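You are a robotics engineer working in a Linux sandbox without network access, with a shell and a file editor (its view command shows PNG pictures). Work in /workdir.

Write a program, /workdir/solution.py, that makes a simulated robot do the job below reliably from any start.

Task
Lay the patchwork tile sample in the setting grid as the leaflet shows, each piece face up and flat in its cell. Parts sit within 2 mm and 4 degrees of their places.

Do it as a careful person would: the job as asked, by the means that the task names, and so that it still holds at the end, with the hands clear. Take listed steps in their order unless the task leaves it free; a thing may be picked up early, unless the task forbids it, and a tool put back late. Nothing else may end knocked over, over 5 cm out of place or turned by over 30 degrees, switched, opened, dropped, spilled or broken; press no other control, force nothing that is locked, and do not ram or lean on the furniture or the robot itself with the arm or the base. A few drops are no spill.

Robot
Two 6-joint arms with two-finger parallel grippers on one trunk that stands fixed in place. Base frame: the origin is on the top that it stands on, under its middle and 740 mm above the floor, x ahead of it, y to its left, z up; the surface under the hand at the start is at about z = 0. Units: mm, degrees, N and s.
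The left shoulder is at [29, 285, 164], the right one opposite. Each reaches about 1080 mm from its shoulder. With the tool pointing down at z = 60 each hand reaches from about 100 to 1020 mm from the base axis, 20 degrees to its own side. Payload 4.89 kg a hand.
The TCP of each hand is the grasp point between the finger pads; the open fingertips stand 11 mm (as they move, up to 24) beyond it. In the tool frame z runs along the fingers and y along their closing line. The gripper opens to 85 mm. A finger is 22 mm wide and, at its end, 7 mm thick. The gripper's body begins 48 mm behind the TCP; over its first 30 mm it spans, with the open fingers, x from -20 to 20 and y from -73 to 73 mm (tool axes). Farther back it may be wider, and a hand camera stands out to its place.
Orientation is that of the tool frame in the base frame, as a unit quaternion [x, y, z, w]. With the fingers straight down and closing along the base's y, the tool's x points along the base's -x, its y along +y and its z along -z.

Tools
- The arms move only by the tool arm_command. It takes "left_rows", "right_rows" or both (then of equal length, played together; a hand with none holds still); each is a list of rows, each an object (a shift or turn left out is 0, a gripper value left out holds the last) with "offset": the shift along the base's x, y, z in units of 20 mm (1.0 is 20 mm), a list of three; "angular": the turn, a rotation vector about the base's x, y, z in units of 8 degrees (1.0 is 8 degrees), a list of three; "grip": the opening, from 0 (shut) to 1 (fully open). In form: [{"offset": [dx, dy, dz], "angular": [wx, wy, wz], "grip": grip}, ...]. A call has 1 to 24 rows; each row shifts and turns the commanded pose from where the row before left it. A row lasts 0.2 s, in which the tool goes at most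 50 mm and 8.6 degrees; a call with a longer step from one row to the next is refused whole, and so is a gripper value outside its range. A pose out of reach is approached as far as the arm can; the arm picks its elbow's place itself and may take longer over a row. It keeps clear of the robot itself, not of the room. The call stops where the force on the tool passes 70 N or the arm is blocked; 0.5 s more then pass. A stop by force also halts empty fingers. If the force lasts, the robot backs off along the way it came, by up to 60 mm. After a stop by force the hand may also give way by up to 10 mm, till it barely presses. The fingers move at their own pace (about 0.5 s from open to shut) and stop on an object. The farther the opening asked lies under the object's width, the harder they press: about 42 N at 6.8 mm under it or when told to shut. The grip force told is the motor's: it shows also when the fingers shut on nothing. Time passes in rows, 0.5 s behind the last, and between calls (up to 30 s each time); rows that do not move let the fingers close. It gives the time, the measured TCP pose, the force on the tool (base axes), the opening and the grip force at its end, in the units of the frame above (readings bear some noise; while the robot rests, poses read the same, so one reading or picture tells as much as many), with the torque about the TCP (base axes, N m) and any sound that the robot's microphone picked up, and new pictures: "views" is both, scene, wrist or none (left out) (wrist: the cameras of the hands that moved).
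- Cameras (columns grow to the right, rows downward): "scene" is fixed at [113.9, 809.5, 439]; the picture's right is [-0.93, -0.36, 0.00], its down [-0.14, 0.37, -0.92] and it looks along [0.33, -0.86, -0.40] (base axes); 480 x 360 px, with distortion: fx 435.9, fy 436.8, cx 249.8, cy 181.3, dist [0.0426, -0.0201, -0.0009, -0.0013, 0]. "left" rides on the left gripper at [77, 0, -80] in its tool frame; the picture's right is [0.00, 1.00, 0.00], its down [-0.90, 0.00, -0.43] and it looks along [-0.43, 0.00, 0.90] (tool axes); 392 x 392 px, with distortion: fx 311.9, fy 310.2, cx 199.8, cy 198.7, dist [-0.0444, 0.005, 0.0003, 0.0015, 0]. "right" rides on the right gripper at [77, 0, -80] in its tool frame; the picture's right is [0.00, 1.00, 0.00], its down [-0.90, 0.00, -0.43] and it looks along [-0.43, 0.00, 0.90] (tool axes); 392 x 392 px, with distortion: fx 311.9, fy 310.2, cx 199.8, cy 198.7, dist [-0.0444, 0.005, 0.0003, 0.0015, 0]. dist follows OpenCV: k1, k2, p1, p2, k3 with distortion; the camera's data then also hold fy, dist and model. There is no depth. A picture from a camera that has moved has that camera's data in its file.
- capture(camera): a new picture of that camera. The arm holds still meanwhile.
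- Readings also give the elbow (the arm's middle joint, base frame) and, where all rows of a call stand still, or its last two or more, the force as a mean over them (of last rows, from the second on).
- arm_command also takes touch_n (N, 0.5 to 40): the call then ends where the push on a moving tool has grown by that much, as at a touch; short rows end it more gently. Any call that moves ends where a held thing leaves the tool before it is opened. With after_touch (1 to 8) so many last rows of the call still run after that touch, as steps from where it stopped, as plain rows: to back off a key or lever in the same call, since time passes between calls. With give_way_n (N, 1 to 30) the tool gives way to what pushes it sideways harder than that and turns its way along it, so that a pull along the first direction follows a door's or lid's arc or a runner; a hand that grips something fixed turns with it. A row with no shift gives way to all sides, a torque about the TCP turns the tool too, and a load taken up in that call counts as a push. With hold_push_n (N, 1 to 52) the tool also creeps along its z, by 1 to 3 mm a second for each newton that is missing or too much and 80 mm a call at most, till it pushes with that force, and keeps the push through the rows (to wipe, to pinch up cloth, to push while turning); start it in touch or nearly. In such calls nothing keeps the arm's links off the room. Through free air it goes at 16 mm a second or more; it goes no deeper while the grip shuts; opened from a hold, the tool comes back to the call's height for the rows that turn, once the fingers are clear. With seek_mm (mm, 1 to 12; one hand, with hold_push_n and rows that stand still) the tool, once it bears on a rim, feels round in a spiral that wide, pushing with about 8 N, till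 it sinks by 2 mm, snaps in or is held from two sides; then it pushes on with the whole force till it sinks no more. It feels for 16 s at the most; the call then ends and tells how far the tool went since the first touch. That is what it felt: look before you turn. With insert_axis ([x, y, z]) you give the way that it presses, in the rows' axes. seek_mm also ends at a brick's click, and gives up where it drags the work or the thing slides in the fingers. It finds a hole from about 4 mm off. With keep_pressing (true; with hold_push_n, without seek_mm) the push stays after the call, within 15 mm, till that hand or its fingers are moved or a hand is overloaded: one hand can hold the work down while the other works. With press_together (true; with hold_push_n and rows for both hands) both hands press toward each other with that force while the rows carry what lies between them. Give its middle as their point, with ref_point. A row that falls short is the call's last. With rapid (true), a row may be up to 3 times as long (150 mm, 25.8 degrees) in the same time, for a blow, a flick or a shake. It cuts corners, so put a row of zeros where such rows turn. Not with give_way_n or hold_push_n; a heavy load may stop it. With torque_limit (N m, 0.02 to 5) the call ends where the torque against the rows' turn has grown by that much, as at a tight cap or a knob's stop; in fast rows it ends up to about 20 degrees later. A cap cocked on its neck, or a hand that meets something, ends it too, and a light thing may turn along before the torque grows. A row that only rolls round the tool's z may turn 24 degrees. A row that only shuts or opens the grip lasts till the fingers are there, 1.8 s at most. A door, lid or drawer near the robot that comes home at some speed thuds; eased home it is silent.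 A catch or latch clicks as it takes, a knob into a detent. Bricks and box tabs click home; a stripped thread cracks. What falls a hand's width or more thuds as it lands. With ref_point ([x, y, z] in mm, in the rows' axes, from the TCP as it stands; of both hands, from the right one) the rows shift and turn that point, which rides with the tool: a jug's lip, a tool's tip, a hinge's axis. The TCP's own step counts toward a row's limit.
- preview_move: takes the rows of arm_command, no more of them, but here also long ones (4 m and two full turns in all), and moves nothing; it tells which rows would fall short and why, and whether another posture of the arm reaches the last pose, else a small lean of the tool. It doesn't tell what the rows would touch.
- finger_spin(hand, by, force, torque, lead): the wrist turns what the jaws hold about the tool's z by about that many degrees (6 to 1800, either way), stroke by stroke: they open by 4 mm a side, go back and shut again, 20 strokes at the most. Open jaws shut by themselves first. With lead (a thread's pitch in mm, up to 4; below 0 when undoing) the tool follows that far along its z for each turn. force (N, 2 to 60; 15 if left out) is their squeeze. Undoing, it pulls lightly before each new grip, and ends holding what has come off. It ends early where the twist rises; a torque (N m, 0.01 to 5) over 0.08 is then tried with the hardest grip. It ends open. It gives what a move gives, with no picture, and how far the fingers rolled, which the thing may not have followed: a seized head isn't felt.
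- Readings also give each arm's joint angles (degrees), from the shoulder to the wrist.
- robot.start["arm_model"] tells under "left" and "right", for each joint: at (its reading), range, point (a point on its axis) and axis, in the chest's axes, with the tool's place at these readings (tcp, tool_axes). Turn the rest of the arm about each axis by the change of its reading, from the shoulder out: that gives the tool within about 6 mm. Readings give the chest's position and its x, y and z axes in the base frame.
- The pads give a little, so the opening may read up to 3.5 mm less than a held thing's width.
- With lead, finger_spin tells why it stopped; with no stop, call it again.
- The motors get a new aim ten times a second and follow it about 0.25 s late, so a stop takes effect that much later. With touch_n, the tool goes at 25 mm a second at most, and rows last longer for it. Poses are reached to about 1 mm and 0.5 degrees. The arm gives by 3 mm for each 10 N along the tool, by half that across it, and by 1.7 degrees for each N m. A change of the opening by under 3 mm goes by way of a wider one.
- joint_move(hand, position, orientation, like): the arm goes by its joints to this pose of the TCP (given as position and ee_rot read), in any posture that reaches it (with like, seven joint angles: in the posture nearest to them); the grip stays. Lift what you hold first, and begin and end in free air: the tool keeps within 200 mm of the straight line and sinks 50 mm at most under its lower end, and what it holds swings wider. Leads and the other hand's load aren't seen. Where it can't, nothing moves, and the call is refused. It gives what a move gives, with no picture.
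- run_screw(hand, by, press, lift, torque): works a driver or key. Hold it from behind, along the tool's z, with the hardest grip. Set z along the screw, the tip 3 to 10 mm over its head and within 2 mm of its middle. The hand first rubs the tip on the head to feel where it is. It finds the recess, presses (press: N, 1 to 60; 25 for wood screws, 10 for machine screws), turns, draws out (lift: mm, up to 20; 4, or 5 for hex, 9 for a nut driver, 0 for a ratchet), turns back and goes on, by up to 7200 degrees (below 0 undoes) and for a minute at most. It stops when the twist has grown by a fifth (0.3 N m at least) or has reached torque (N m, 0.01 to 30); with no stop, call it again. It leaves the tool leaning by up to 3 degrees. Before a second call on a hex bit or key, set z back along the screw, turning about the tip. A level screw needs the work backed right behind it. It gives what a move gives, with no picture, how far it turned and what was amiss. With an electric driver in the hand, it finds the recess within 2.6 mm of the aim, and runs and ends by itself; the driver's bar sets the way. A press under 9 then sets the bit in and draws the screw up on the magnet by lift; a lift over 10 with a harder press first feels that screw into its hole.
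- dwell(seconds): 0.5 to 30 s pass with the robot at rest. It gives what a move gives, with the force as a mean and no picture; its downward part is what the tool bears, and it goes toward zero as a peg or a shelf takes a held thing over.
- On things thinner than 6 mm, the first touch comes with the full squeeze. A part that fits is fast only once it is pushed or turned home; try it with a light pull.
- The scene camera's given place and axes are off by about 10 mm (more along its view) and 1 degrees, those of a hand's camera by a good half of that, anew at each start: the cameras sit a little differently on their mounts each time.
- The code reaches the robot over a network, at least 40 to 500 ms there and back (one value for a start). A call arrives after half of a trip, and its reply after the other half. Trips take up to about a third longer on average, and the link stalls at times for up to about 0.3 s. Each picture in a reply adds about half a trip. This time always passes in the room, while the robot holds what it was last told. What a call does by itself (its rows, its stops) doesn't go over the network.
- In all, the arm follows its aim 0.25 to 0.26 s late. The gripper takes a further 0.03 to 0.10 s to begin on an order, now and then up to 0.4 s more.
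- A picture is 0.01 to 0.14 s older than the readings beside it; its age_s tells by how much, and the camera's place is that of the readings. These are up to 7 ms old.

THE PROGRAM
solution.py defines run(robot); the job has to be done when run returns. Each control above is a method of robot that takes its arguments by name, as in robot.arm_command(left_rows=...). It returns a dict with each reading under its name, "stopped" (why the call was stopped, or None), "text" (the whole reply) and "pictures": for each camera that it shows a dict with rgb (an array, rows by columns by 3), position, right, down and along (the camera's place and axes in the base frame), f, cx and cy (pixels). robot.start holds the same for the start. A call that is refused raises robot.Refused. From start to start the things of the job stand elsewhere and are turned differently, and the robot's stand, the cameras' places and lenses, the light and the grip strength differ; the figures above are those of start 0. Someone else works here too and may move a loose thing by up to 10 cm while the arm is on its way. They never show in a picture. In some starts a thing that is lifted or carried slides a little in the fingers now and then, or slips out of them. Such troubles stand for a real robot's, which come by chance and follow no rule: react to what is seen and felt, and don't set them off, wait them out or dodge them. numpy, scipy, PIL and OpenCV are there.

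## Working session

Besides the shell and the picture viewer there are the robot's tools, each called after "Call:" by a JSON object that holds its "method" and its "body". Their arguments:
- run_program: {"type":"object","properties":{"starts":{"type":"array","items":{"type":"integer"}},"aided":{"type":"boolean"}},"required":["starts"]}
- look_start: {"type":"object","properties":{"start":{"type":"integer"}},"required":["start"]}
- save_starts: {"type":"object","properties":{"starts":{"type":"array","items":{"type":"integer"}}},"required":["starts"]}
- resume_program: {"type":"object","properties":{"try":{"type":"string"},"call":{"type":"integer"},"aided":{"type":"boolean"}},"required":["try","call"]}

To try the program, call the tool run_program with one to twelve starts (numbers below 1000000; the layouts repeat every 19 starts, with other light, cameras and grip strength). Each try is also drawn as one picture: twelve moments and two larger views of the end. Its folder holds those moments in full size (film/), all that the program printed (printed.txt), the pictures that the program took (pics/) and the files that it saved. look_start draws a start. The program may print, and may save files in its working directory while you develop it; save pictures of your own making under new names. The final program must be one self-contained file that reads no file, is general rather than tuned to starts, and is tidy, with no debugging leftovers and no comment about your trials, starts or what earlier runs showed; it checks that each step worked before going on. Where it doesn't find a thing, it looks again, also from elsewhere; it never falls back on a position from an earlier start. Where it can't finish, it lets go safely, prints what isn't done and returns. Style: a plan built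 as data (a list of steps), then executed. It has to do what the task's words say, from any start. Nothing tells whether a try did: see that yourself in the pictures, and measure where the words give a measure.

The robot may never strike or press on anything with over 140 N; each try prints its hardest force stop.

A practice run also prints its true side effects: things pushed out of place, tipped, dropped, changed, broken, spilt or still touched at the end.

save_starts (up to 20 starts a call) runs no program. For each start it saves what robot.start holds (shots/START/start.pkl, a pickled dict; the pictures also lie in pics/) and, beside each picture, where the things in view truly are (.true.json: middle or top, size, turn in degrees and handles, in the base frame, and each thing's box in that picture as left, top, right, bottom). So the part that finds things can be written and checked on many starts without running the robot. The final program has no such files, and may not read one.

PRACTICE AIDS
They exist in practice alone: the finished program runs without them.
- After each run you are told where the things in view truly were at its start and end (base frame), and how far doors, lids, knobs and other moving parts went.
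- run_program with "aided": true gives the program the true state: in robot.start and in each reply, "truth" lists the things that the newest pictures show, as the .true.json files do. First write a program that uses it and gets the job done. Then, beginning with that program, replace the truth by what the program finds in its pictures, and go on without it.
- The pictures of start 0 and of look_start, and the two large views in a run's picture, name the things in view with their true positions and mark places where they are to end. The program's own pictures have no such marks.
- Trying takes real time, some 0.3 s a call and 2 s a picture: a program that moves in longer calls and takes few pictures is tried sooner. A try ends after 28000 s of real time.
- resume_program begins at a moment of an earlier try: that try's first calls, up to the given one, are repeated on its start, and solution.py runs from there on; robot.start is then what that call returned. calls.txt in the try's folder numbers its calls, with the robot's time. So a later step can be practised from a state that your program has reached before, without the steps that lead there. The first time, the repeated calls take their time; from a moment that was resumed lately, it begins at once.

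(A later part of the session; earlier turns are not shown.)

```bash
cd /workdir && wc -l src/*.py solution.py && cat src/d_job.py
```

```text
   266 src/a2_find.py
   436 src/a_base.py
   127 src/b_arm.py
   319 src/c_bench.py
   630 src/d_job.py
  1778 solution.py
  3556 total


# ------------------------------------------------------------------ the job

class Hold:
    """How a piece sits in the fingers: the place of its middle and its axes in the tool frame."""

    def __init__(self, kind, pose, tool_place, axes, width):
        self.kind, self.width = kind, width
        self.offset = (middle_of(SIZES[kind], pose) - tool_place) @ axes
        self.axes = axes.T @ axes_of(pose[3:])

    def square_up(self):
        """Allows for the pads having centred the piece and turned its sides flat against them."""
        side = self.axes[:, np.abs(self.axes[1]).argmax()]
        self.axes = Rotation.from_rotvec(np.cross(side, [0, np.sign(side[1]), 0])).as_matrix() @ self.axes
        self.offset[1] = 0

    def piece_pose(self, tool_place, axes):
        """The piece's pose; of the alike poses of a square piece, the one with the least pitch."""
        alike = [angles_of(axes @ self.axes @ turn_z(turn)) for turn in range(0, 180, period_of(self.kind))]
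        top = tool_place + axes @ (self.offset + THICKNESS / 2 * self.axes[:, 2])
        return np.r_[top, min(alike, key=lambda angles: abs(angles[1]))]

    def tool_pose(self, middle, *angles):
        """The tool pose with these angles that brings the piece's middle to this place."""
        return np.r_[middle - tool_axes(*angles) @ self.offset, angles]

    def tilt(self, lean, roll):
        """How far the piece's face is from facing up at this lean and roll of the tool."""
        return np.degrees(np.arccos(np.clip((tool_axes(0, lean, roll) @ self.axes)[2, 2], -1, 1)))

    def hang(self, lean, roll):
        """How far below the TCP the piece reaches at this lean and roll of the tool."""
        up = tool_axes(0, lean, roll)[2]
        return np.abs(up @ self.axes) @ SIZES[self.kind] / 2 - up @ self.offset

    def upright(self):
        """The lean of the tool at which the piece is level, and the piece's yaw against the tool's."""
        normal = TOOL_DOWN @ self.axes[:, 2]
        lean = -np.degrees(np.arctan2(normal[0], normal[2]))
        return lean, angles_of(tool_axes(0, lean) @ self.axes)[0]


class Job:
    def __init__(self, robot):
        self.robot, self.bench = robot, Bench()
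        self.arms = [Arm(robot, 'left'), Arm(robot, 'right')]
        self.arm, self.hold, self.lost = self.arms[0], None, None

    # ---- moving about

    def routes(self, goal):
        """Ways from the tool's pose to the goal: straight, round the arm's base, or by a point in the open."""
        arm, grid = self.arm, self.bench.grid
        height = TRAVEL_HEIGHT
        if self.hold:
            hang = max(self.hold.hang(*angles) for angles in np.linspace(arm.aim[4:], goal[4:], 4))
            height = max(CARRY_HEIGHT, LAID_TOP + 9 + hang)
        ends = [backed_to(pose, height) for pose in (arm.aim, goal)]
        gates = [np.r_[grid[0] + 70, pose[1] + 40 * np.sign(pose[1] - grid[1]), pose[2:]]
                 if pose[0] > grid[0] + 130 else pose for pose in ends]
        hub = np.r_[280, 190 * arm.side, max(ends[0][2], ends[1][2])]
        for middle in ([], arm.arc(*gates), [np.r_[hub, end[3:]] for end in ends]):
            route = [ends[0], gates[0], *middle, gates[1], ends[1], goal]
            yield [pose for pose, last in zip(route, [arm.aim] + route) if np.abs(pose - last).max() > 0.5] or [goal]

    def way_to(self, goal, *onward, opening=None):
        """The first route to the goal that is clear and in reach, as are the poses after it; else None."""
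        least = min(2, self.bench.clearance(self.arm.aim) - 2)
        for route in self.routes(goal):
            path = along(np.vstack([self.arm.aim, *route, *onward]), 20, 10)
            if self.bench.clearance(path) > least and self.arm.reaches(route, onward, opening):
                return route
        return None

    def move(self, *poses, **options):
        """Moves the working arm and checks that it arrived with what it holds."""
        start = self.arm.pose
        arrived = self.arm.go(*poses, **options)
        self.check_hold(start)
        if not arrived:
            raise Setback(f'the {self.arm.name} arm stopped short ({self.arm.stopped})')

    def travel(self, goal, opening=None):
        """Moves to the goal if there is a way; tells whether there was."""
        route = self.way_to(goal, opening=opening)
        if route:
            self.move(*route, opening=opening)
        return bool(route)

    def check_hold(self, start):
        """Checks that the held piece has stayed in the fingers since the tool left start."""
        arm = self.arm
        if self.hold and arm.stopped:
            arm.play(np.tile(arm.aim, (2, 1)))
        if self.hold and arm.opening < self.hold.width - 3:
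            back = (start - arm.pose)[:2]
            place = arm.pose[:2] + back * min(1, 70 / (np.linalg.norm(back) + 1))
            self.lost = Piece(self.hold.kind, np.r_[place, LOOSE_TOP, arm.pose[3], 0, 0], urgent=True)
            self.hold = None
            raise Setback(f'the {self.lost.kind} piece slipped from the fingers')

    def lift_off(self):
        """Takes a low hand up from the work: back along the fingers, else straight up or away from the trunk."""
        arm = self.arm
        if arm.pose[2] > CARRY_HEIGHT - 5:
            return
        above = raised(arm.aim, TRAVEL_HEIGHT - arm.aim[2])
        for route in ([backed_to(arm.aim, TRAVEL_HEIGHT)], [above], [above + [50, 0, 0, 0, 0, 0]],
                      [raised(arm.aim, 15) + [40, 0, 0, 0, 0, 0], above + [80, 0, 0, 0, 0, 0]]):
            if arm.reaches(route, (), None):
                break
        self.move(*route)

    def park(self):
        if not self.travel(self.arm.rest):
            raise Setback(f'the {self.arm.name} arm finds no way to its resting place')

    def use(self, arm):
        if arm is not self.arm:
            self.park()
            self.arm = arm

    def arms_for(self, pose, last=()):
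        """Makes each arm the working one in turn, the handier one for this place first."""
        def remoteness(arm):
            return arm in last, np.linalg.norm(pose[:2] - arm.base) - 150 * (arm is self.arm)

        for arm in sorted(self.arms, key=remoteness):
            self.use(arm)
            yield arm

    # ---- looking

    def locate_grid(self):
        """Draws the hands back from the wall and looks for the grid with the left one."""
        left, right = self.arms
        self.arm = left
        for arm in self.arms:
            arm.go(np.r_[min(arm.pose[0], 400), arm.pose[1], 275, 0, 0, 0], opening=FULL_OPENING)
        right.go(right.rest)
        for x, y in ((320, 0), (320, -170), (320, 170), (230, -90), (230, 90), (400, -90), (400, 90)):
            self.move(camera_at(np.r_[x, y, 380], 0, CAMERA_SLANT))
            score, *place = find_grid(left.look())
            if score > 0.4:
                self.bench.grid = np.array(place)
                return
        raise Setback('the setting grid is not in sight')

    def calibrate(self):
        """Measures the grid and how the working arm's camera sits, from views of the grid's floor."""
        arm, grid = self.arm, self.bench.grid
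        arm.bias, pictures, gaps = np.zeros(3), [], []
        for yaw, lean, ahead, z in ((0, CAMERA_SLANT, -20, 290), (70, 20, -40, 260), (90, 0, 20, 150), (45, 0, 45, 150),
                                    (0, 0, -90, 180), (-45, 0, 45, 150), (-135, 0, 45, 150), (-110, 15, -55, 260)):
            yaw *= arm.side
            if self.travel(camera_at(np.r_[grid[:2], z] + ahead * turn_z(yaw)[:, 0], yaw, lean)):
                view = arm.look()
                pictures.append(view.picture)
                gaps.append(arm.pose[:3] - view.tool_place)
        if len(pictures) < 5:
            raise Setback(f'the {arm.name} camera cannot be brought over the grid')
        arm.bias = np.mean(gaps, 0)
        views = [View({**picture, 'position': picture['position'] + arm.bias}, arm.mount) for picture in pictures]
        mount, grid, _ = adjust([view for view in views if view.place[2] > 220], arm.mount, grid, (18, 8, 3))
        for view in views:
            view.set_mount(mount)
        mount, grid, miss = adjust(views, mount, grid, (8, 3, 2))
        if miss > 0.5:
            raise Setback(f'the views of the {arm.name} camera do not agree on the grid')
        arm.mount, arm.overhead, self.bench.grid = mount, (views[0], grid), grid

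    def check_grid(self):
        """Measures the grid anew from where the working arm first saw it, since it is not fixed to the table.

        A small shift may be no more than a new shadow, and is only half believed.
        """
        first, start = self.arm.overhead
        if self.travel(np.r_[first.tool_place, angles_of(first.tool_axes @ TOOL_DOWN)], FULL_OPENING):
            grid, likeness = follow_grid(first, start, self.arm.look())
            if likeness > 0.45:
                share = 1 if np.linalg.norm(grid - start) > 2.5 else 0.5
                self.bench.grid, self.bench.jostled = start + share * (grid - start), False

    def lookouts(self):
        """Tool poses for viewing the working arm's half of the bench: five usual ones, then those for its nooks."""
        (x, y, _), side = self.bench.grid, self.arm.side
        cameras = [((x - 140, y + 80 * side, 380), 0, CAMERA_SLANT), ((290, 300 * side, 380), 0, 40),
                   ((x - 10, y + 330 * side, 380), 0, CAMERA_SLANT), ((x + 60, y + 220 * side, 370), 0, CAMERA_SLANT),
                   ((x + 100, y + 350 * side, 360), 0, 10)]
        cameras += [(np.r_[self.arm.base + 235 * turn_z(yaw)[:2, 0], 195], yaw, 55)
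                    for yaw in side * np.array([-65, -20, 25])]
        cameras += [((220, 60 * side, 260), 0, 40), ((x - 20, y + 480 * side, 370), 0, CAMERA_SLANT),
                    ((x + 160, y + 350 * side, 260), 0, 0), ((x + 40, y + 60 * side, 300), 0, 10)]
        return [camera_at(np.array(place), yaw, lean) for place, yaw, lean in cameras]

    def survey(self):
        """Finds the grid, the leaflet, the pieces and the cloths."""
        self.locate_grid()
        views = []
        for arm in self.arms:
            self.use(arm)
            self.calibrate()
            arm.first_views = {k: arm.look() for k, pose in enumerate(self.lookouts()[:5]) if self.travel(pose)}
            own = list(arm.first_views.values())
            arm.wood = np.median(np.vstack([view.tints(1.5)[view.valid > 0][::16] for view in own]), 0)
            for view in own:
                view.wood = arm.wood
            views += own
        self.bench.leaflet, score = find_leaflet(views, self.bench.grid)
        if score < 0.03:
            raise Setback('the leaflet, which the hands must keep clear of, is not in sight')
        for view in views:
            self.bench.observe(view)
        self.bench.chart_cloths()

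    def study(self, piece):
        """Views a piece from three sides to learn how it lies; tells whether it is there at all."""
        bench, near, boxes = self.bench, piece.box[1], self.bench.boxes(piece)
        for arm in self.arms_for(near):
            views = []
            for turn, lean in ((-100, 0), (0, 0), (100, 0), (50, 15), (-50, 15), (-35, 45), (35, 45), (0, 55)):
                pose = backed(np.r_[near[:3], arm.heading(near) + turn, lean, 0], 105 if piece.kind == 'strip' else 75)
                if len(views) < 3 and self.travel(pose, FULL_OPENING):
                    views.append(arm.look())
            if len(views) > 1:
                ceiling = LAID_TOP + 2 if bench.gap_to_grid(near) < 20 else TRAY_FLOOR + THICKNESS
                pose = posture(views, piece.kind, piece.pose, ceiling, lambda points: bench.unclaimed(points, boxes))
                if pose is not None:
                    piece.pose, piece.doubtful = bench.face_side(piece, pose), False
                return pose is not None
        return False

    def look_round(self, piece):
        """Lifts the hand and notes what has come to lie round the piece."""
        self.lift_off()
        if self.travel(camera_at(np.r_[piece.pose[:2], 300], self.arm.aim[3], CAMERA_SLANT), FULL_OPENING):
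            self.bench.observe(self.arm.look())

    def sightings(self, lost):
        """Looks further and further round the lost piece's place, and yields guesses at it, the faint ones last."""
        bench, faint, levels = self.bench, [lost], [LOOSE_TOP]
        cameras = [(*lost.pose[:2], 260, self.arm.heading(lost.pose) + turn) for turn in (-45, 45)]
        if bench.gap_to_grid(lost.pose) < 150:
            levels += [LAID_TOP + 3, LAID_TOP + THICKNESS]
            cameras.insert(1, (bench.grid[0] - 20, bench.grid[1], 290, 0))
        for *place, yaw in cameras if lost.certainty else ():
            if self.travel(camera_at(np.array(place), yaw, CAMERA_SLANT), FULL_OPENING):
                guesses = bench.strangers(self.arm.look(), lost.kind, levels, 0.75)
                yield from [guess for guess in guesses if guess.certainty > 1]
                faint += guesses[:3]
        for arm in self.arms_for(lost.pose):
            for k, pose in enumerate(self.lookouts()):
                self.use(arm)
                if self.travel(pose, FULL_OPENING):
                    view = arm.look()
                    bench.observe(view, [kind for kind in SIZES if kind != lost.kind])
                    guesses = bench.strangers(view, lost.kind, (LOOSE_TOP,), 0.75)
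                    yield from [guess for guess in guesses if guess.certainty > 1]
                    yield from bench.changes(arm.first_views[k], view, lost.kind)[:3] if k in arm.first_views else ()
                    faint += guesses[:3]
        yield from sorted(faint, key=lambda guess: -guess.certainty)[:10]

    def search(self, lost):
        """Looks and feels for a piece that is not among those known; lost is where it was last, if at all certain.

        After many vain tries at that place, every other place comes first. Since a study can mislead, every third
        search takes a sure guess just as it was seen.
        """
        tried = [lost.pose] if lost.tries > PATIENCE else []
        for guess in self.sightings(lost):
            if all(np.hypot(*(guess.pose - other)[:2]) > 8 for other in tried):
                tried.append(guess.pose)
                sure = guess.certainty > 1
                if sure and lost.tries % 3 == 2 or self.study(guess) or sure:
                    excess = self.touch(guess)
                    self.lift_off()
                    if excess is None or excess > -3:
                        guess.urgent, guess.doubtful, guess.tries = True, not guess.flat, lost.tries % PATIENCE
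                        return self.bench.loose.append(guess)
                    tried.append(guess.pose)
        if lost.tries > PATIENCE:
            self.bench.loose.append(Piece(lost.kind, lost.pose, urgent=True, doubtful=True))
< truncated lines 293-343 >
...rm.look() for x, y in ((-60, -60), (-60, 60), (30, 60), (30, -60))
                 if self.travel(camera_at(np.r_[bench.grid[:2] + (x, y), 230], 0, 15), FULL_OPENING)]
        doubts = [step for step in PLAN if not any(
            certainty(view, step.kind, fit_box([view], step.kind, bench.cell(step), [1, 1, 1, 1, 0, 0], 4)[0]) > 0.8
            for view in views if view.sees(bench.cell(step)[:3]))]
        bench.laid = [step for step in PLAN if step not in doubts]
        bench.loose += [Piece(step.kind, bench.cell(step)) for step in doubts]
        return doubts

    # ---- handling

    def feel_top(self, place, lean, margin):
        """Feels with shut fingers for the height of a top that is within margin of the place."""
        arm, reach = self.arm, lowest_tip(0, lean)
        tip = tool_axes(arm.aim[3], lean) @ [-min(8, lean), 0, finger_reach(0)]
        arm.grip(0)
        self.move(np.r_[place[:2] - tip[:2], place[2] + reach + margin, arm.aim[3], lean, 0])
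        arm.touch_down(2 * margin)
        return arm.pose[2] - reach

    def touch(self, piece, shift=0):
        """Sets the shut fingers on a piece; gives by how much it is higher than thought, or None if out of reach."""
        top = piece.box[1]
        for arm in self.arms_for(top):
            for pose in self.bench.touches(piece):
                route = arm.twist(pose) < 140 and self.way_to(raised(pose, 45), pose, pose + shift, opening=0)
                if route:
                    self.move(*route, opening=0)
                    return self.feel_top(top, pose[4], 22) - top[2]
        return None

    def rub(self, shift, stir=0):
        """Presses the shut fingers on what they touch, draws it along by shift, circles there and lifts off."""
        arm, self.bench.jostled = self.arm, True
        circles = [arm.aim + shift + np.r_[radius * turn_z(angle)[:2, 0], 0, 0, 0, 0]
                   for radius, angle in zip(np.linspace(0, stir, 12), range(0, 720, 60)) if stir]
        stride = max(1.5, np.linalg.norm(shift[:2]) / (20 - len(circles)))
        draw = along(np.array([arm.aim, arm.aim + shift]), stride, 7)
        arm.play(np.vstack([arm.aim, arm.aim, draw, *circles]), hold_push_n=4.5)
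        arm.aim = arm.pose.copy()
        self.move(raised(arm.aim, 25))

    def drag(self, piece, shift):
        """Slides a piece by its top."""
        piece.slides += 1
        excess, piece.doubtful = self.touch(piece, shift), True
        if excess is None or excess > 3 + np.abs(piece.box[1][4:]).max() / 4:
            raise Setback(f'no hand gets onto the {piece.kind} piece to slide it')
        if excess < -3:
            self.lose(piece, 'is not where it was')
        self.bench.drags.append((piece.pose[:2], np.degrees(np.arctan2(shift[1], shift[0]))))
        piece.pose, piece.urgent, piece.failed = piece.pose + shift, True, []
        self.rub(shift)

    def choose_grip(self, piece, barred):
        """The best grip on the piece that an arm reaches, with the way there."""
        for arm in self.arms_for(piece.pose, barred):
            for grip in self.bench.best_grips(piece, arm)[:90]:
                route = self.way_to(grip.far, grip.pose, opening=grip.opening)
                if route:
                    return grip, route
        piece.doubtful = True
        raise Setback(f'no hand reaches the {piece.kind} piece')

    def approach(self, piece, grip, route):
        """Brings the open fingers near the piece, measuring it twice on the way if it lies flat; gives the grip."""
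        if not piece.flat:
            self.move(*route, grip.near, opening=grip.opening)
            return grip
        views, top, lean = [], None, grip.pose[4]
        for _ in range(2):
            if views and grip.square and piece.kind == 'corner':
                top = self.feel_top(piece.pose, lean, 11)
                self.move(raised(self.arm.aim, 10))
            self.move(*route, opening=grip.opening)
            views.append(self.arm.look())
            self.confirm(piece, views, top)
            grip = self.bench.grip(piece, grip.turn, lean, grip.shift, self.bench.boxes(piece))
            route = [grip.near]
        return grip

    def take(self, piece, barred):
        """Grips and lifts the piece, if possible with an arm that is not barred; tells whether it can be laid so."""
        grip = self.approach(piece, *self.choose_grip(piece, barred))
        arm, flush = self.arm, piece.flat and abs(wrap(grip.turn, 90)) < 1
        piece.failed.append(tuple(grip.pose[3:5]))
        piece.doubtful, piece.slides = True, min(piece.slides, 2)
        if not arm.go(grip.pose, opening=grip.opening, touch_n=4):
            arm.go(raised(arm.aim, 1))
        elif grip.square:
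            arm.settle(grip.pose, 0.8, 4)
        if arm.pose[2] - lowest_tip(grip.width, grip.pose[4]) > piece.box[1][2] - 3:
            self.look_round(piece)
            raise Setback(f'the fingers do not get down beside the {piece.kind} piece')
        arm.grip(grip.width - SQUEEZE)
        snug = abs(arm.opening - grip.width) < 3
        if not snug and (flush or arm.opening < grip.width):
            arm.grip(grip.opening)
            raise Setback(f'the fingers did not close on the {piece.kind} piece alone')
        self.bench.loose.remove(piece)
        self.hold = Hold(piece.kind, piece.pose, arm.pose[:3], tool_axes(*arm.pose[3:]), grip.width)
        if snug and not grip.square:
            self.hold.square_up()
        self.move(raised(arm.aim, 4), raised(grip.near, 2))
        return grip.square and arm not in barred

    def let_go(self):
        self.hold = None
        self.arm.grip(self.arm.opening + 5)

    def resting_poses(self, lean, roll):
        """Tool poses with this lean and roll that hold the piece just over a free spot, the best first."""
        def cramped(pose):
            return self.bench.cramped(raised(pose, -12))

        arm, hold, found = self.arm, self.hold, []
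        attitude = tool_axes(0, lean, roll) @ hold.axes
        height = TRAY_FLOOR + 6 + max(hold.hang(lean, roll), lowest_tip(hold.width, lean, roll))
        for spot in self.bench.free_spots(hold.kind, arm, 14 if hold.tilt(lean, roll) < 10 else 30):
            yaws = arm.aim[3] + np.arange(-120, 121, 30)
            if hold.kind == 'strip':
                yaws = wrap(spot[3] - angles_of(attitude)[0], 180) + np.array([-180, 0, 180])
            poses = [hold.tool_pose(spot[:3], yaw, lean, roll) for yaw in yaws]
            poses = [raised(pose, height - pose[2]) for pose in poses if arm.twist(pose) < 150]
            found += sorted(poses, key=lambda pose: (cramped(pose), abs(pose[3] - arm.aim[3])))[:4]
        return sorted(found, key=cramped)

    def set_down(self):
        """Puts the held piece on a free spot, turned face up as far as may be, so that it can be gripped squarely."""
        arm, hold = self.arm, self.hold
        best = min(((lean, roll) for lean in range(-40, 61, 5) for roll in (0, -45, 45)),
                   key=lambda angles: hold.tilt(*angles) + 0.1 * abs(angles[0]) + 0.4 * abs(angles[1]))
        for pose in (pose for angles in (best, arm.aim[4:]) for pose in self.resting_poses(*angles)):
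            route = self.way_to(pose, raised(pose, -12), backed(raised(pose, -12), 55))
            if route:
                self.move(*route)
                return self.put_down(24)
        raise Setback(f'there is no free spot for the {hold.kind} piece')

    def put_down(self, depth):
        """Lowers the held piece till it touches, lets go and draws the fingers back."""
        arm, hold, self.bench.jostled = self.arm, self.hold, True
        arm.touch_down(depth)
        self.check_hold(arm.pose)
        level = hold.tilt(*arm.pose[4:]) < 10 and arm.opening < hold.width + 3
        pose = hold.piece_pose(arm.pose[:3], tool_axes(*arm.pose[3:]))
        if level:
            pose = np.r_[middle_of(SIZES[hold.kind], pose)[:2], LOOSE_TOP, pose[3], 0, 0]
        self.bench.loose.append(Piece(hold.kind, pose, urgent=True, doubtful=not level))
        self.let_go()
        if not level:
            self.move(backed(arm.aim, 6))
            arm.grip(arm.opening + 10)
        self.lift_off()

    def release_pose(self, step, yaw):
        """The tool pose at which the held piece is level over its cell, the fingertips just above its neighbours."""
        lean, skew = self.hold.upright()
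        cell = self.bench.cell(step)
        yaw += wrap(cell[3] - skew - yaw, period_of(step.kind))
        pose = self.hold.tool_pose(np.r_[cell[:2], GRID_TOP + 0.7 + THICKNESS / 2], yaw, lean, 0)
        return raised(pose, max(0, LAID_TOP + 1 + lowest_tip(self.arm.opening, lean) - pose[2]))

    def put_in(self, step, barred):
        """Carries the held piece over its cell, checks how it sits in the fingers, lowers it and lets go."""
        arm, kind = self.arm, step.kind
        poses = [self.release_pose(step, yaw) for yaw in np.arange(-180, 181, period_of(kind)) + step.turn]
        for pose in sorted(poses, key=arm.twist):
            hover = raised(pose, 10) + (kind == 'strip') * np.r_[16 * turn_z(pose[3])[:, 0], 0, 0, 0]
            route = self.way_to(hover, pose) if arm.twist(pose) < 160 else None
            if route:
                break
        else:
            barred[:] = [arm]
            raise Setback(f'the {arm.name} hand does not reach the cell')
        self.move(*route)
        view = arm.look(margin=4)
        held = self.hold.piece_pose(view.tool_place, view.tool_axes)
        held = np.r_[held[:3], pose[3] + wrap(held[3] - pose[3], period_of(kind)), 0, 0]
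        held = fit_box([view], kind, held, [2.5, 1, 3, 1, 1, 0.3])[0]
        if certainty(view, kind, held, held=True) < 0.5:
            raise Setback(f'the {kind} piece does not sit squarely in the fingers')
        self.hold = Hold(kind, held, view.tool_place, view.tool_axes, self.hold.width)
        pose = self.release_pose(step, pose[3])
        if abs(pose[4] - arm.aim[4]) > 8:
            raise Setback(f'the {kind} piece has turned in the fingers')
        if arm.go(raised(pose, 6), pose, touch_n=4):
            arm.settle(pose, 0.55)
        self.check_hold(arm.pose)
        if np.linalg.norm((arm.pose - pose)[:3]) > 2.5:
            self.lost = Piece(kind, self.bench.cell(step))
            raise Setback('something is in the way in the cell')
        self.let_go()
        self.bench.loose.append(Piece(kind, self.bench.cell(step), urgent=True))
        self.move(raised(arm.aim, 30))

    def go_over(self, cell, height, period, opening):
        """Brings a hand to this height over a cell and square to it, the working one if it can; gives its pose."""
        for arm in sorted(self.arms, key=lambda arm: arm is not self.arm):
            self.use(arm)
            for yaw in sorted(cell[3] + np.arange(-360, 360, period), key=lambda yaw: abs(yaw - arm.aim[3])):
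                pose = np.r_[cell[:2], height, yaw, 0, 0]
                if arm.twist(pose) < 160 and self.travel(pose, opening):
                    return pose
        raise Setback('no hand reaches the cell')

    def seat(self, piece, step):
        """Checks by eye and touch that the piece lies flat in its cell, and eases it in if it rests on a rib."""
        cell, kind = self.bench.cell(step), step.kind
        above = self.go_over(cell, 110 if kind == 'strip' else 90, period_of(kind), SIZES[kind][1] + 25)
        if kind == 'strip':
            self.travel(camera_at(np.r_[cell[:2], 215], above[3], 22))
        view = self.arm.look()
        piece.pose = measure([view], kind, cell, 1.5)
        miss = self.bench.miss(piece, step)
        if certainty(view, kind, piece.pose) < 0.6 or np.linalg.norm(miss[:2]) > 7:
            self.lose(piece, 'is not in its cell')
        excess = self.feel_top(cell, 0, 9) - LAID_TOP
        if excess < -2:
            self.lose(piece, 'is not in its cell')
        if excess < 0.7:
            self.bench.loose.remove(piece)
            self.bench.laid.append(step)
            return self.move(raised(self.arm.aim, 25))
        piece.slides += 1
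        piece.doubtful = piece.slides > 3
        self.rub(miss, stir=min(6, 1.5 * piece.slides))

    # ---- the steps

    def free_hand(self):
        if self.hold:
            self.set_down()
        else:
            self.lift_off()

    def advance(self, step, barred):
        """Does the next thing that a step calls for. The barred arms cannot work in its cell."""
        bench = self.bench
        if bench.jostled:
            self.check_grid()
        if self.lost:
            needed = sum(other.kind == self.lost.kind for other in PLAN if other not in bench.laid)
            if self.lost.urgent or sum(piece.kind == self.lost.kind for piece in bench.loose) < needed:
                self.search(self.lost)
            self.lost = None
        piece = self.find(step)
        near = bench.nearly_in(piece, step) and (piece.slides < 5 or piece.pose[2] < LAID_TOP + 1)
        shift = bench.miss(piece, step) if near else bench.way_out(piece)
        if near and np.abs(shift).max() < 5:
            self.seat(piece, step)
        elif shift is not None:
            self.drag(piece, shift)
        elif self.take(piece, barred):
            self.put_in(step, barred)

    def persist(self, name, action, done, rounds):
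        """Repeats an action, freeing the hand before it, until its work is done."""
        for _ in range(rounds):
            try:
                self.free_hand()
                action()
            except (Setback, self.robot.Refused) as setback:
                print(f'{name}: {setback}')
                self.bench.jostled = True
            if done():
                return
        raise LookupError(f'{name}: too many setbacks')

    def lay(self, step):
        barred = [arm for arm in self.arms if np.isinf(arm.twist(self.bench.cell(step)))]
        self.persist(step.place, lambda: self.advance(step, barred), lambda: step in self.bench.laid, 36)

    def finish(self):
        """Lets go of what is still held and takes the hand away from the work."""
        for action in (self.free_hand, lambda: self.hold and self.put_down(120), self.free_hand, self.park):
            try:
                if self.bench.grid is not None:
                    action()
            except (Setback, self.robot.Refused) as setback:
                print(f'Clearing the hands: {setback}')


def run(robot):
    job = Job(robot)
    try:
        job.persist('Survey', job.survey, lambda: job.bench.cloth_gaps is not None, 3)
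        for step in PLAN:
            job.lay(step)
        for step in job.inspect():
            job.lay(step)
    except (Setback, LookupError, robot.Refused) as reason:
        print(f'Stopped: {reason}.')
    job.finish()
    left = [f'{step.kind}, {step.place}' for step in PLAN if step not in job.bench.laid]
    print('Not done: ' + '; '.join(left) if left else 'All pieces are laid.')
```

```bash
cd /workdir && sed -n 288,350p src/d_job.py
```

```text
        self.lost = Piece(piece.kind, piece.pose, urgent=piece.urgent, tries=piece.tries)
        raise Setback(f'the {piece.kind} piece {reason}')

    def find(self, step):
        """The loose piece to take for a step. A strip or corner that lies in a later cell is left there."""
        def spare():
            later = [other for other in PLAN if other != step and other not in bench.laid and other.kind not in FACES]
            return [piece for piece in bench.loose
                    if piece.kind == step.kind and not any(bench.nearly_in(piece, other) for other in later)]

        def merit(piece):
            return (bench.nearly_in(piece, step), piece.urgent, min(piece.certainty, 1.3) - 0.2 * len(piece.failed),
                    -bench.gap_to_grid(piece.pose))

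        bench = self.bench
        for side in (1, -1, 1) if step.kind in FACES else (-1, 1, -1):
            if not spare():
                self.search(Piece(step.kind, bench.cell(step) + [0, 300 * side, 0, 0, 0, 0], certainty=0))
        if not spare():
            raise LookupError(f'no {step.kind} piece is in sight')
        piece = max(spare(), key=merit)
        piece.tries += 1
        if piece.tries > PATIENCE:
            piece.urgent = True
            self.lose(piece, 'may be elsewhere')
        if piece.doubtful and not self.study(piece):
            piece.pose[4:], piece.doubtful = 0, False
        return piece

    def confirm(self, piece, views, top=None):
        """Measures the piece anew in close views, with the height of its top if that was felt."""
        pose = measure(views, piece.kind, piece.pose)
        sure = certainty(views[-1], piece.kind, pose)
        if sure < 0.8 or top is not None and top < THICKNESS - 3:
            self.lose(piece, 'is not where it was')
        rests = np.array([0, TRAY_FLOOR]) + THICKNESS
        if top is None and not pose[4:].any() and np.abs(rests - pose[2]).min() < 2.5:
            top = rests[np.abs(rests - pose[2]).argmin()]
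        if top is not None:
            pose = np.r_[views[-1].at_level(pose[:3], top), pose[3], 0, 0]
            pose = fit_box(views, piece.kind, pose, [1, 1, 0, 1, 0, 0], rounds=5)[0]
        piece.pose, piece.certainty = pose, sure

    def inspect(self):
        """Views the finished grid; gives the steps whose pieces are in doubt, which count as loose again."""
        bench = self.bench
        self.check_grid()
        views = [self.arm.look() for x, y in ((-60, -60), (-60, 60), (30, 60), (30, -60))
                 if self.travel(camera_at(np.r_[bench.grid[:2] + (x, y), 230], 0, 15), FULL_OPENING)]
        doubts = [step for step in PLAN if not any(
            certainty(view, step.kind, fit_box([view], step.kind, bench.cell(step), [1, 1, 1, 1, 0, 0], 4)[0]) > 0.8
            for view in views if view.sees(bench.cell(step)[:3]))]
        bench.laid = [step for step in PLAN if step not in doubts]
        bench.loose += [Piece(step.kind, bench.cell(step)) for step in doubts]
        return doubts

    # ---- handling

    def feel_top(self, place, lean, margin):
        """Feels with shut fingers for the height of a top that is within margin of the place."""
        arm, reach = self.arm, lowest_tip(0, lean)
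        tip = tool_axes(arm.aim[3], lean) @ [-min(8, lean), 0, finger_reach(0)]
        arm.grip(0)
```

```bash
cd /workdir && cat src/c_bench.py
```

```text
# ------------------------------------------------------------------ what lies on the bench

@dataclass(eq=False)
class Piece:
    """An urgent piece is taken before others of its kind; a doubtful one is studied before it is touched.

    failed holds the yaw and lean of its latest grips, slides counts its latest slides and tries all goes at it.
    """
    kind: str
    pose: np.ndarray
    certainty: float = 1.0
    urgent: bool = False
    doubtful: bool = False
    failed: list = field(default_factory=list)
    slides: int = 0
    tries: int = 0

    @property
    def box(self):
        return resting_box(self.kind, self.pose)

    @property
    def tilt(self):
        return np.degrees(np.arccos(min(1, axes_of(self.pose[3:])[2, 2])))

    @property
    def flat(self):
        return self.tilt < 5


@dataclass
class Grip:
    """A tool pose at a piece. A square grip holds a flat piece by the middle of two sides and is fit for laying it."""
    pose: np.ndarray
    turn: float
    shift: float
    width: float
    opening: float
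    square: bool
    room: float
    cost: float

    @property
    def near(self):
        return backed(self.pose, 37)

    @property
    def far(self):
        return backed(self.pose, 105)


def lowest_tip(opening, lean, roll=0):
    """How far below the TCP the lowest corner of a fingertip is."""
    return np.abs(tool_axes(0, lean, roll)[2]) @ [10, opening / 2 + 7, finger_reach(opening)]


def disc(cells):
    return cv2.getStructuringElement(cv2.MORPH_ELLIPSE, (cells, cells))


class Bench:
    """The grid, the leaflet, the pieces, the cloths and the free room between them."""
    CELL = 3.0

    def __init__(self):
        self.grid = self.leaflet = self.cloth_gaps = None
        self.loose, self.laid, self.drags, self.jostled = [], [], [], False
        self.floor = lattice(np.arange(0, 750, self.CELL), np.arange(-720, 720, self.CELL)) + TRAY_FLOOR * UP
        self.shown, self.wooden, self.bare = np.zeros((3, *self.floor.shape[:2]), bool)

    def boxes(self, apart_from=None):
        loose = [piece.box for piece in self.loose if piece is not apart_from]
        return loose + [(SIZES[step.kind], self.cell(step)) for step in self.laid]

    def cell(self, step):
        middle = self.grid[:2] + turn_z(self.grid[2])[:2, :2] @ step.cell
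        return np.r_[middle, LAID_TOP, self.grid[2] + step.turn, 0, 0]

    def miss(self, piece, step):
        """The level shift and the turn that would bring the piece's underside into the step's cell."""
        miss, normal = self.cell(step) - piece.pose, axes_of(piece.pose[3:])[:, 2]
        return np.r_[miss[:2] + THICKNESS * normal[:2], 0, wrap(miss[3], period_of(piece.kind)), 0, 0]

    def nearly_in(self, piece, step):
        """Whether the piece lies so close to the step's cell that it is best slid in."""
        miss = self.miss(piece, step)
        local = np.abs(np.r_[miss[:3] @ turn_z(piece.pose[3])[:, :2], miss[3], piece.tilt])
        limits = {'strip': (45, 7, 5, 25), 'corner': (9, 9, 45, 25)}.get(piece.kind, (8, 8, 10, 15))
        return piece.kind == step.kind and (local <= limits).all()

    def lookup(self, chart, points):
        """The values that a chart of the floor has at the points."""
        return sample(np.float32(chart), np.clip((points - self.floor[0, 0])[..., [1, 0]] / self.CELL,
                                                 0, np.array(chart.shape[::-1]) - 1))

    def gap_to_grid(self, points):
        return gap_to_box(points, (2 * GRID_OUTER,) * 2, np.r_[self.grid[:2], 0, self.grid[2]])

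    def gap_to_leaflet(self, points):
        """Distance of points from the wedge that the leaflet and its stand fill."""
        u, v, z = np.moveaxis((points - np.r_[self.leaflet[:2], 0]) @ turn_z(self.leaflet[2]), -1, 0)
        front = z * np.sin(LEAFLET_SLANT) - u * np.cos(LEAFLET_SLANT)
        profile = np.maximum(front, np.maximum(z - LEAFLET_HEIGHT, u - LEAFLET_DEPTH))
        return np.hypot(np.maximum(profile, 0), np.maximum(np.abs(v) - LEAFLET_WIDTH / 2, 0))

    def clearance(self, poses):
        """The least room between the hand and the leaflet or the rail over these tool poses."""
        balls = placed(HAND[:, :3] @ TOOL_DOWN, np.atleast_2d(poses))
        gaps = np.hypot(balls[..., 0] - self.grid[0] - RAIL[0], balls[..., 2] - RAIL[1]) - RAIL[2]
        if self.leaflet is not None:
            gaps = np.minimum(gaps, self.gap_to_leaflet(balls))
        return (gaps - HAND[:, 3]).min()

    def room(self, points, level, boxes):
        """The least level distance of the points from the cloths, and from the grid and boxes that reach the level."""
        gaps = [gap_to_box(points, size, top) for size, top in boxes if top[2] > level]
        gaps += [self.gap_to_grid(points)] if GRID_TOP > level else []
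        return np.min([self.lookup(self.cloth_gaps, points) - 4, *gaps])

    def cramped(self, pose):
        """Whether the gripper's body hangs so low at this tool pose that it meets the grid, a piece or a cloth."""
        balls, radii = placed(HAND[2:, :3] @ TOOL_DOWN, pose[None])[0], HAND[2:, 3]
        return any(ball[2] - radius < LAID_TOP and self.room(ball, ball[2] - radius, self.boxes()) < radius
                   for ball, radius in zip(balls, radii))

    def unclaimed(self, points, boxes):
        """Which points are clear of the grid's floor and of the boxes."""
        free = (self.gap_to_grid(points) > 0) | (points[..., 2] > GRID_FLOOR + 4)
        for size, top in boxes:
            free &= (gap_to_box(points, size, top) > 4) | (points[..., 2] > top[2] + 2)
        return free

    # ---- keeping it up to date

    def in_sight(self, view, points):
        """Which points the leaflet does not hide."""
        rays = view.place + np.multiply.outer(np.linspace(0, 1, 16), points - view.place)
        return self.gap_to_leaflet(rays).min(0) > 0

    def observe(self, view, kinds=tuple(SIZES)):
        """Notes the bare wood that the view shows, and the pieces of these kinds beside the grid."""
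        def possible(pose):
            return self.gap_to_grid(pose) > 0 and self.in_sight(view, pose[:3])

        shown, wooden, bare = bare_wood(view, self.floor)
        shown[shown] = self.in_sight(view, self.floor[shown])
        self.shown |= shown
        self.wooden |= shown & wooden
        self.bare[shown] = bare[shown]
        for kind, pose, sure in find_pieces(view, LOOSE_TOP, kinds, possible):
            rivals = [old for old in self.loose if overlap(kind, pose, old.kind, old.pose)]
            if not any(old.urgent or old.certainty > sure + (old.kind == kind) * 0.15 for old in rivals):
                self.loose = [old for old in self.loose if old not in rivals]
                self.loose.append(Piece(kind, pose, sure, doubtful=bool(pose[4:].any())))
        view.images.clear()

    def chart_cloths(self):
        """Takes each large patch that is neither wood nor a known thing for a cloth, to be kept out of the fingers."""
        foreign = self.shown & ~self.wooden & (self.gap_to_grid(self.floor) > 25)
        foreign &= (self.gap_to_leaflet(self.floor) > 25) & self.unclaimed(self.floor, self.boxes())
        cloth = np.uint8(foreign) & cv2.dilate(cv2.erode(np.uint8(foreign), disc(13)), disc(31))
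        outside, inside = (cv2.distanceTransform(mask, cv2.DIST_L2, 5) for mask in (1 - cloth, cloth))
        self.cloth_gaps = np.minimum((outside - inside) * self.CELL, 200)

    def strangers(self, view, kind, levels, least=1.0):
        """The pieces of a kind that the view shows with their tops near these levels, and that are not yet known."""
        def possible(pose):
            return self.in_sight(view, pose[:3]) and self.unclaimed(middle_of(SIZES[kind], pose), boxes)

        boxes = self.boxes()
        found = [seen for level in levels for seen in find_pieces(view, level, (kind,), possible, least)]
        return [Piece(*seen) for seen in sorted(found, key=lambda seen: -seen[2])]

    def face_side(self, piece, pose):
        """The new pose of a piece, with its face on the likelier side if it is a plain one that stands on its edge.

        That is the side to which the face leant before, or else the one away from what the piece toppled off.
        """
        middle, normal = middle_of(SIZES[piece.kind], pose), axes_of(pose[3:])[:, 2]
        if piece.kind in FACES or normal[2] > 0.25:
            return pose
        rooms = [self.room(middle + side * 15 * normal, middle[2], self.boxes(piece)) for side in (1, -1)]
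        right = normal @ axes_of(piece.pose[3:])[:, 2] > 0 if piece.tilt > 20 else rooms[0] >= rooms[1]
        return pose if right else pose + np.r_[-THICKNESS * normal, 0, 0, -180 * np.sign(pose[5])]

    def changes(self, before, after, kind):
        """Guesses at a piece where a patch of about its size has changed between two views for no known reason.

        The plain back of a tile can pass for wood, so whatever lies within a new outline counts too.
        """
        shown, _, bare = bare_wood(after, self.floor)
        fresh = changed(before, after, self.floor) & shown
        for size, top in self.boxes():
            for level in (top[2], top[2] - size[2]):
                fresh &= gap_to_box(after.at_level(self.floor, level), size, top) > 6
        marked = cv2.morphologyEx(np.uint8(fresh & ~bare), cv2.MORPH_CLOSE, disc(3))
        within = np.zeros_like(marked)
        for outline in cv2.findContours(marked, cv2.RETR_EXTERNAL, cv2.CHAIN_APPROX_SIMPLE)[0]:
            cv2.fillConvexPoly(within, cv2.convexHull(outline), 1)
        count, labels = cv2.connectedComponents(cv2.morphologyEx(marked | within & fresh, cv2.MORPH_OPEN, disc(4)))
        guesses = []
        for patch in (self.floor[labels == label] for label in range(1, count)):
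            share = len(patch) * self.CELL ** 2 / (SIZES[kind][0] * SIZES[kind][1])
            if 0.2 < share < 4.5:
                x, y = np.linalg.eigh(np.cov(patch[:, :2].T))[1][:, 1]
                place = after.at_level(patch.mean(0), LAID_TOP)
                place = place if self.gap_to_grid(place) < 0 else after.at_level(place, THICKNESS)
                guesses.append(Piece(kind, np.r_[place, np.degrees(np.arctan2(y, x)), 0, 0], min(share, 1 / share)))
        return sorted(guesses, key=lambda guess: -guess.certainty)

    # ---- room for the fingers and the pieces

    def grip(self, piece, turn, lean, shift, boxes):
        """The grip on a piece at this turn against it and this lean, shifted along the sides that it holds."""
        (size, top), skew = piece.box, abs(wrap(turn, 90))
        across, axes, yaw = int(abs(wrap(turn, 180)) <= 45), axes_of(top[3:]), top[3] + turn
        width, spot = size[across], top[:3] + shift * axes[:, 1 - across]
        pad = tool_axes(yaw, lean) @ [-min(8, lean / 4), 0, finger_reach(width) - 3]
        depth = GRIP_DEPTH - 3 * bool(piece.failed)
        pose = np.r_[spot[:2] - pad[:2], max(spot[2] - depth, 2) + lowest_tip(width, lean), yaw, lean, 0]
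        slant = np.abs(turn_z(yaw)[:, 1] @ axes)
        span = slant @ np.minimum(size, 50)
        for slack in (13, 7):
            opening = min(span + slack, FULL_OPENING)
            tips = lattice(np.linspace(-12, 12 + 14 * np.tan(np.radians(lean)), 5),
                           np.outer([-1, 1], [opening / 2, opening / 2 + 9]).ravel()) @ turn_z(yaw).T + spot
            rooms = np.array([self.room(tips, spot[2] - bite, boxes) for bite in (4.5, 9)])
            if rooms[1] > 3:
                break
        square = piece.flat and skew < 0.01 and lean <= 10 and shift == 0
        cost = 10 * (not square) + lean / 8 + skew / 6 + 8 * abs(shift) / size[1 - across] + 12 * slant[2]
        cost += 2 * np.clip(3 - rooms, 0, 15).sum() + np.clip(20 - self.lookup(self.cloth_gaps, tips).min(), 0, 20) / 4
        if piece.tilt > 135:
            cost += 20 * (lean < 50) + 20 * (skew > 1)
        return Grip(pose, turn, shift, width, opening, square, rooms[0], cost)

    def grips(self, piece, turns, leans, boxes):
        """The grips on a piece at these turns and leans that suit its shape."""
        size, top = piece.box
        boxes = [box for box in boxes if gap_to_box(top, *box) < size[0] / 2 + 50]
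        for turn in turns:
            length, width = size[:2] if abs(wrap(turn, 180)) <= 45 else size[1::-1]
            skew = abs(wrap(turn, 90))
            if width < 60 and skew <= (30 if piece.flat and length < 60 else 15):
                shifts = (0, -35, 35, -60, 60) if length > 60 else (0,) if skew else (0, -length / 4, length / 4)
                yield from (self.grip(piece, turn, lean, shift, boxes) for shift in shifts for lean in leans)

    def best_grips(self, piece, arm):
        """The grips on a piece that may be in reach of the arm, the best first."""
        found, first = [], wrap(piece.pose[3], 180) - piece.pose[3]
        for grip in self.grips(piece, round(first) + np.arange(-270, 271, 15), range(0, 61, 10), self.boxes(piece)):
            twist, room = arm.twist(grip.pose), self.clearance([grip.pose, grip.near, grip.far])
            if twist < 160 and room > 4:
                grip.cost += twist / 60 + max(0, 25 - room) / 4
                grip.cost += sum(12 * (abs(wrap(grip.pose[3] - yaw, 180)) < 20) + 4 * (grip.pose[4] == lean)
                                 for yaw, lean in piece.failed)
                found.append(grip)
        return sorted(found, key=lambda grip: grip.cost)

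    def touches(self, piece):
        """Tool poses that set the shut fingers on a piece's top, those that keep clear of its neighbours first."""
        def room(yaw):
            return min(3, self.room(lattice([-11, 11], [-7, 7]) @ turn_z(yaw).T + top[:3], top[2] - 4, boxes))

        top, boxes = piece.box[1], self.boxes(piece)
        yaws = sorted(wrap(top[3], 180) + np.array([0, 180, -180, 90, -90]), key=lambda yaw: -room(yaw))
        return [np.r_[top[:3] + lowest_tip(0, lean) * UP, yaw, lean, 0] for lean in (0, 20, 35) for yaw in yaws]

    def way_out(self, piece):
        """The level shift that best makes room for the fingers beside a hemmed-in piece; None if none is called for.

        A way in which the piece was dragged from where it still lies is blocked.
        """
        def finger_room(shift):
            moved = Piece(piece.kind, piece.pose + np.r_[shift, 0, 0, 0])
            return max(grip.room for grip in self.grips(moved, (0, 90), (0,), boxes))

        (size, top), boxes = piece.box, self.boxes(piece)
        if piece.slides > 3 or finger_room(np.zeros(3)) > 0 and len(piece.failed) < 3:
            return None
        ground = lattice(*[np.linspace(-0.5, 0.5, 7) * side for side in size[:2]]) @ turn_z(top[3]).T + top[:3]
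        level, options = top[2] - size[2] + 3, []
        alongside = piece.kind == 'strip' and self.gap_to_grid(ground).min() < 20
        blocked = [heading for place, heading in self.drags if np.linalg.norm(place - piece.pose[:2]) < 8]
        for turn in range(0, 360, 90):
            cost = 2 * (alongside and turn % 180 > 0) + 6 * sum(abs(wrap(top[3] + turn - old)) < 45 for old in blocked)
            for length in (20, 40, 70, 100, 130) if alongside and turn % 180 == 0 else (20, 35):
                shift = length * turn_z(top[3] + turn)[:, 0]
                swept = ground + np.linspace(0, 1, 8)[:, None, None, None] * shift
                clear = self.room(swept, level, boxes) > min(0, self.room(ground, level, boxes)) - 6
                inward = swept[-1, ..., 0].min() > min(90, ground[..., 0].min())
                if clear and inward and self.gap_to_leaflet(swept[-1]).min() > 20 and finger_room(shift) > 3:
                    options.append((cost + length / 40 - 3 * self.lookup(self.bare, swept[-1]).mean(), shift))
        return np.r_[min(options, key=lambda option: option[0])[1], 0, 0, 0] if options else None

    def free_spots(self, kind, arm, margin):
        """Level poses for a piece on bare wood within easy reach of the arm, the best first."""
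        free = self.bare & (self.gap_to_grid(self.floor) > 5) & (self.gap_to_leaflet(self.floor) > 60)
        free &= np.all([self.cloth_gaps > 40] + [gap_to_box(self.floor, *box) > 8 for box in self.boxes()], 0)
        room = cv2.distanceTransform(np.uint8(free), cv2.DIST_L2, 5) * self.CELL
        spots = self.floor[::3, ::3].reshape(-1, 3)
        radius = np.linalg.norm(spots[:, :2] - arm.base, axis=1)
        spots = spots[(radius > 270) & (radius < 650) & (spots[:, 0] > 140) & (spots[:, 0] < self.grid[0] + 260)]
        detours = sum(np.linalg.norm(spots[:, :2] - end[:2], axis=1) for end in (arm.pose, self.grid))
        length, width, _ = SIZES[kind]
        found = []
        for yaw in range(0, 180, 15) if kind == 'strip' else (0,):
            spine = np.outer(np.linspace(-0.5, 0.5, 9) * (length - width), turn_z(yaw)[:, 0])
            spare = self.lookup(room, spots[:, None] + spine).min(1) - 0.71 * width
            costs = (detours / 60 + np.maximum(0, margin - spare)
                     + 3 * np.maximum(0, 3 - spare) + 4 * (spots[:, 0] > self.grid[0] + 130))
            found += [(costs[k], np.r_[spots[k, :2], THICKNESS, yaw, 0, 0]) for k in np.argsort(costs)[:150]]
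        best = []
        for _, pose in sorted(found, key=lambda item: item[0]):
            if all(np.linalg.norm((pose - other)[:4]) > 25 for other in best):
                best.append(pose)
        return best[:12]
```

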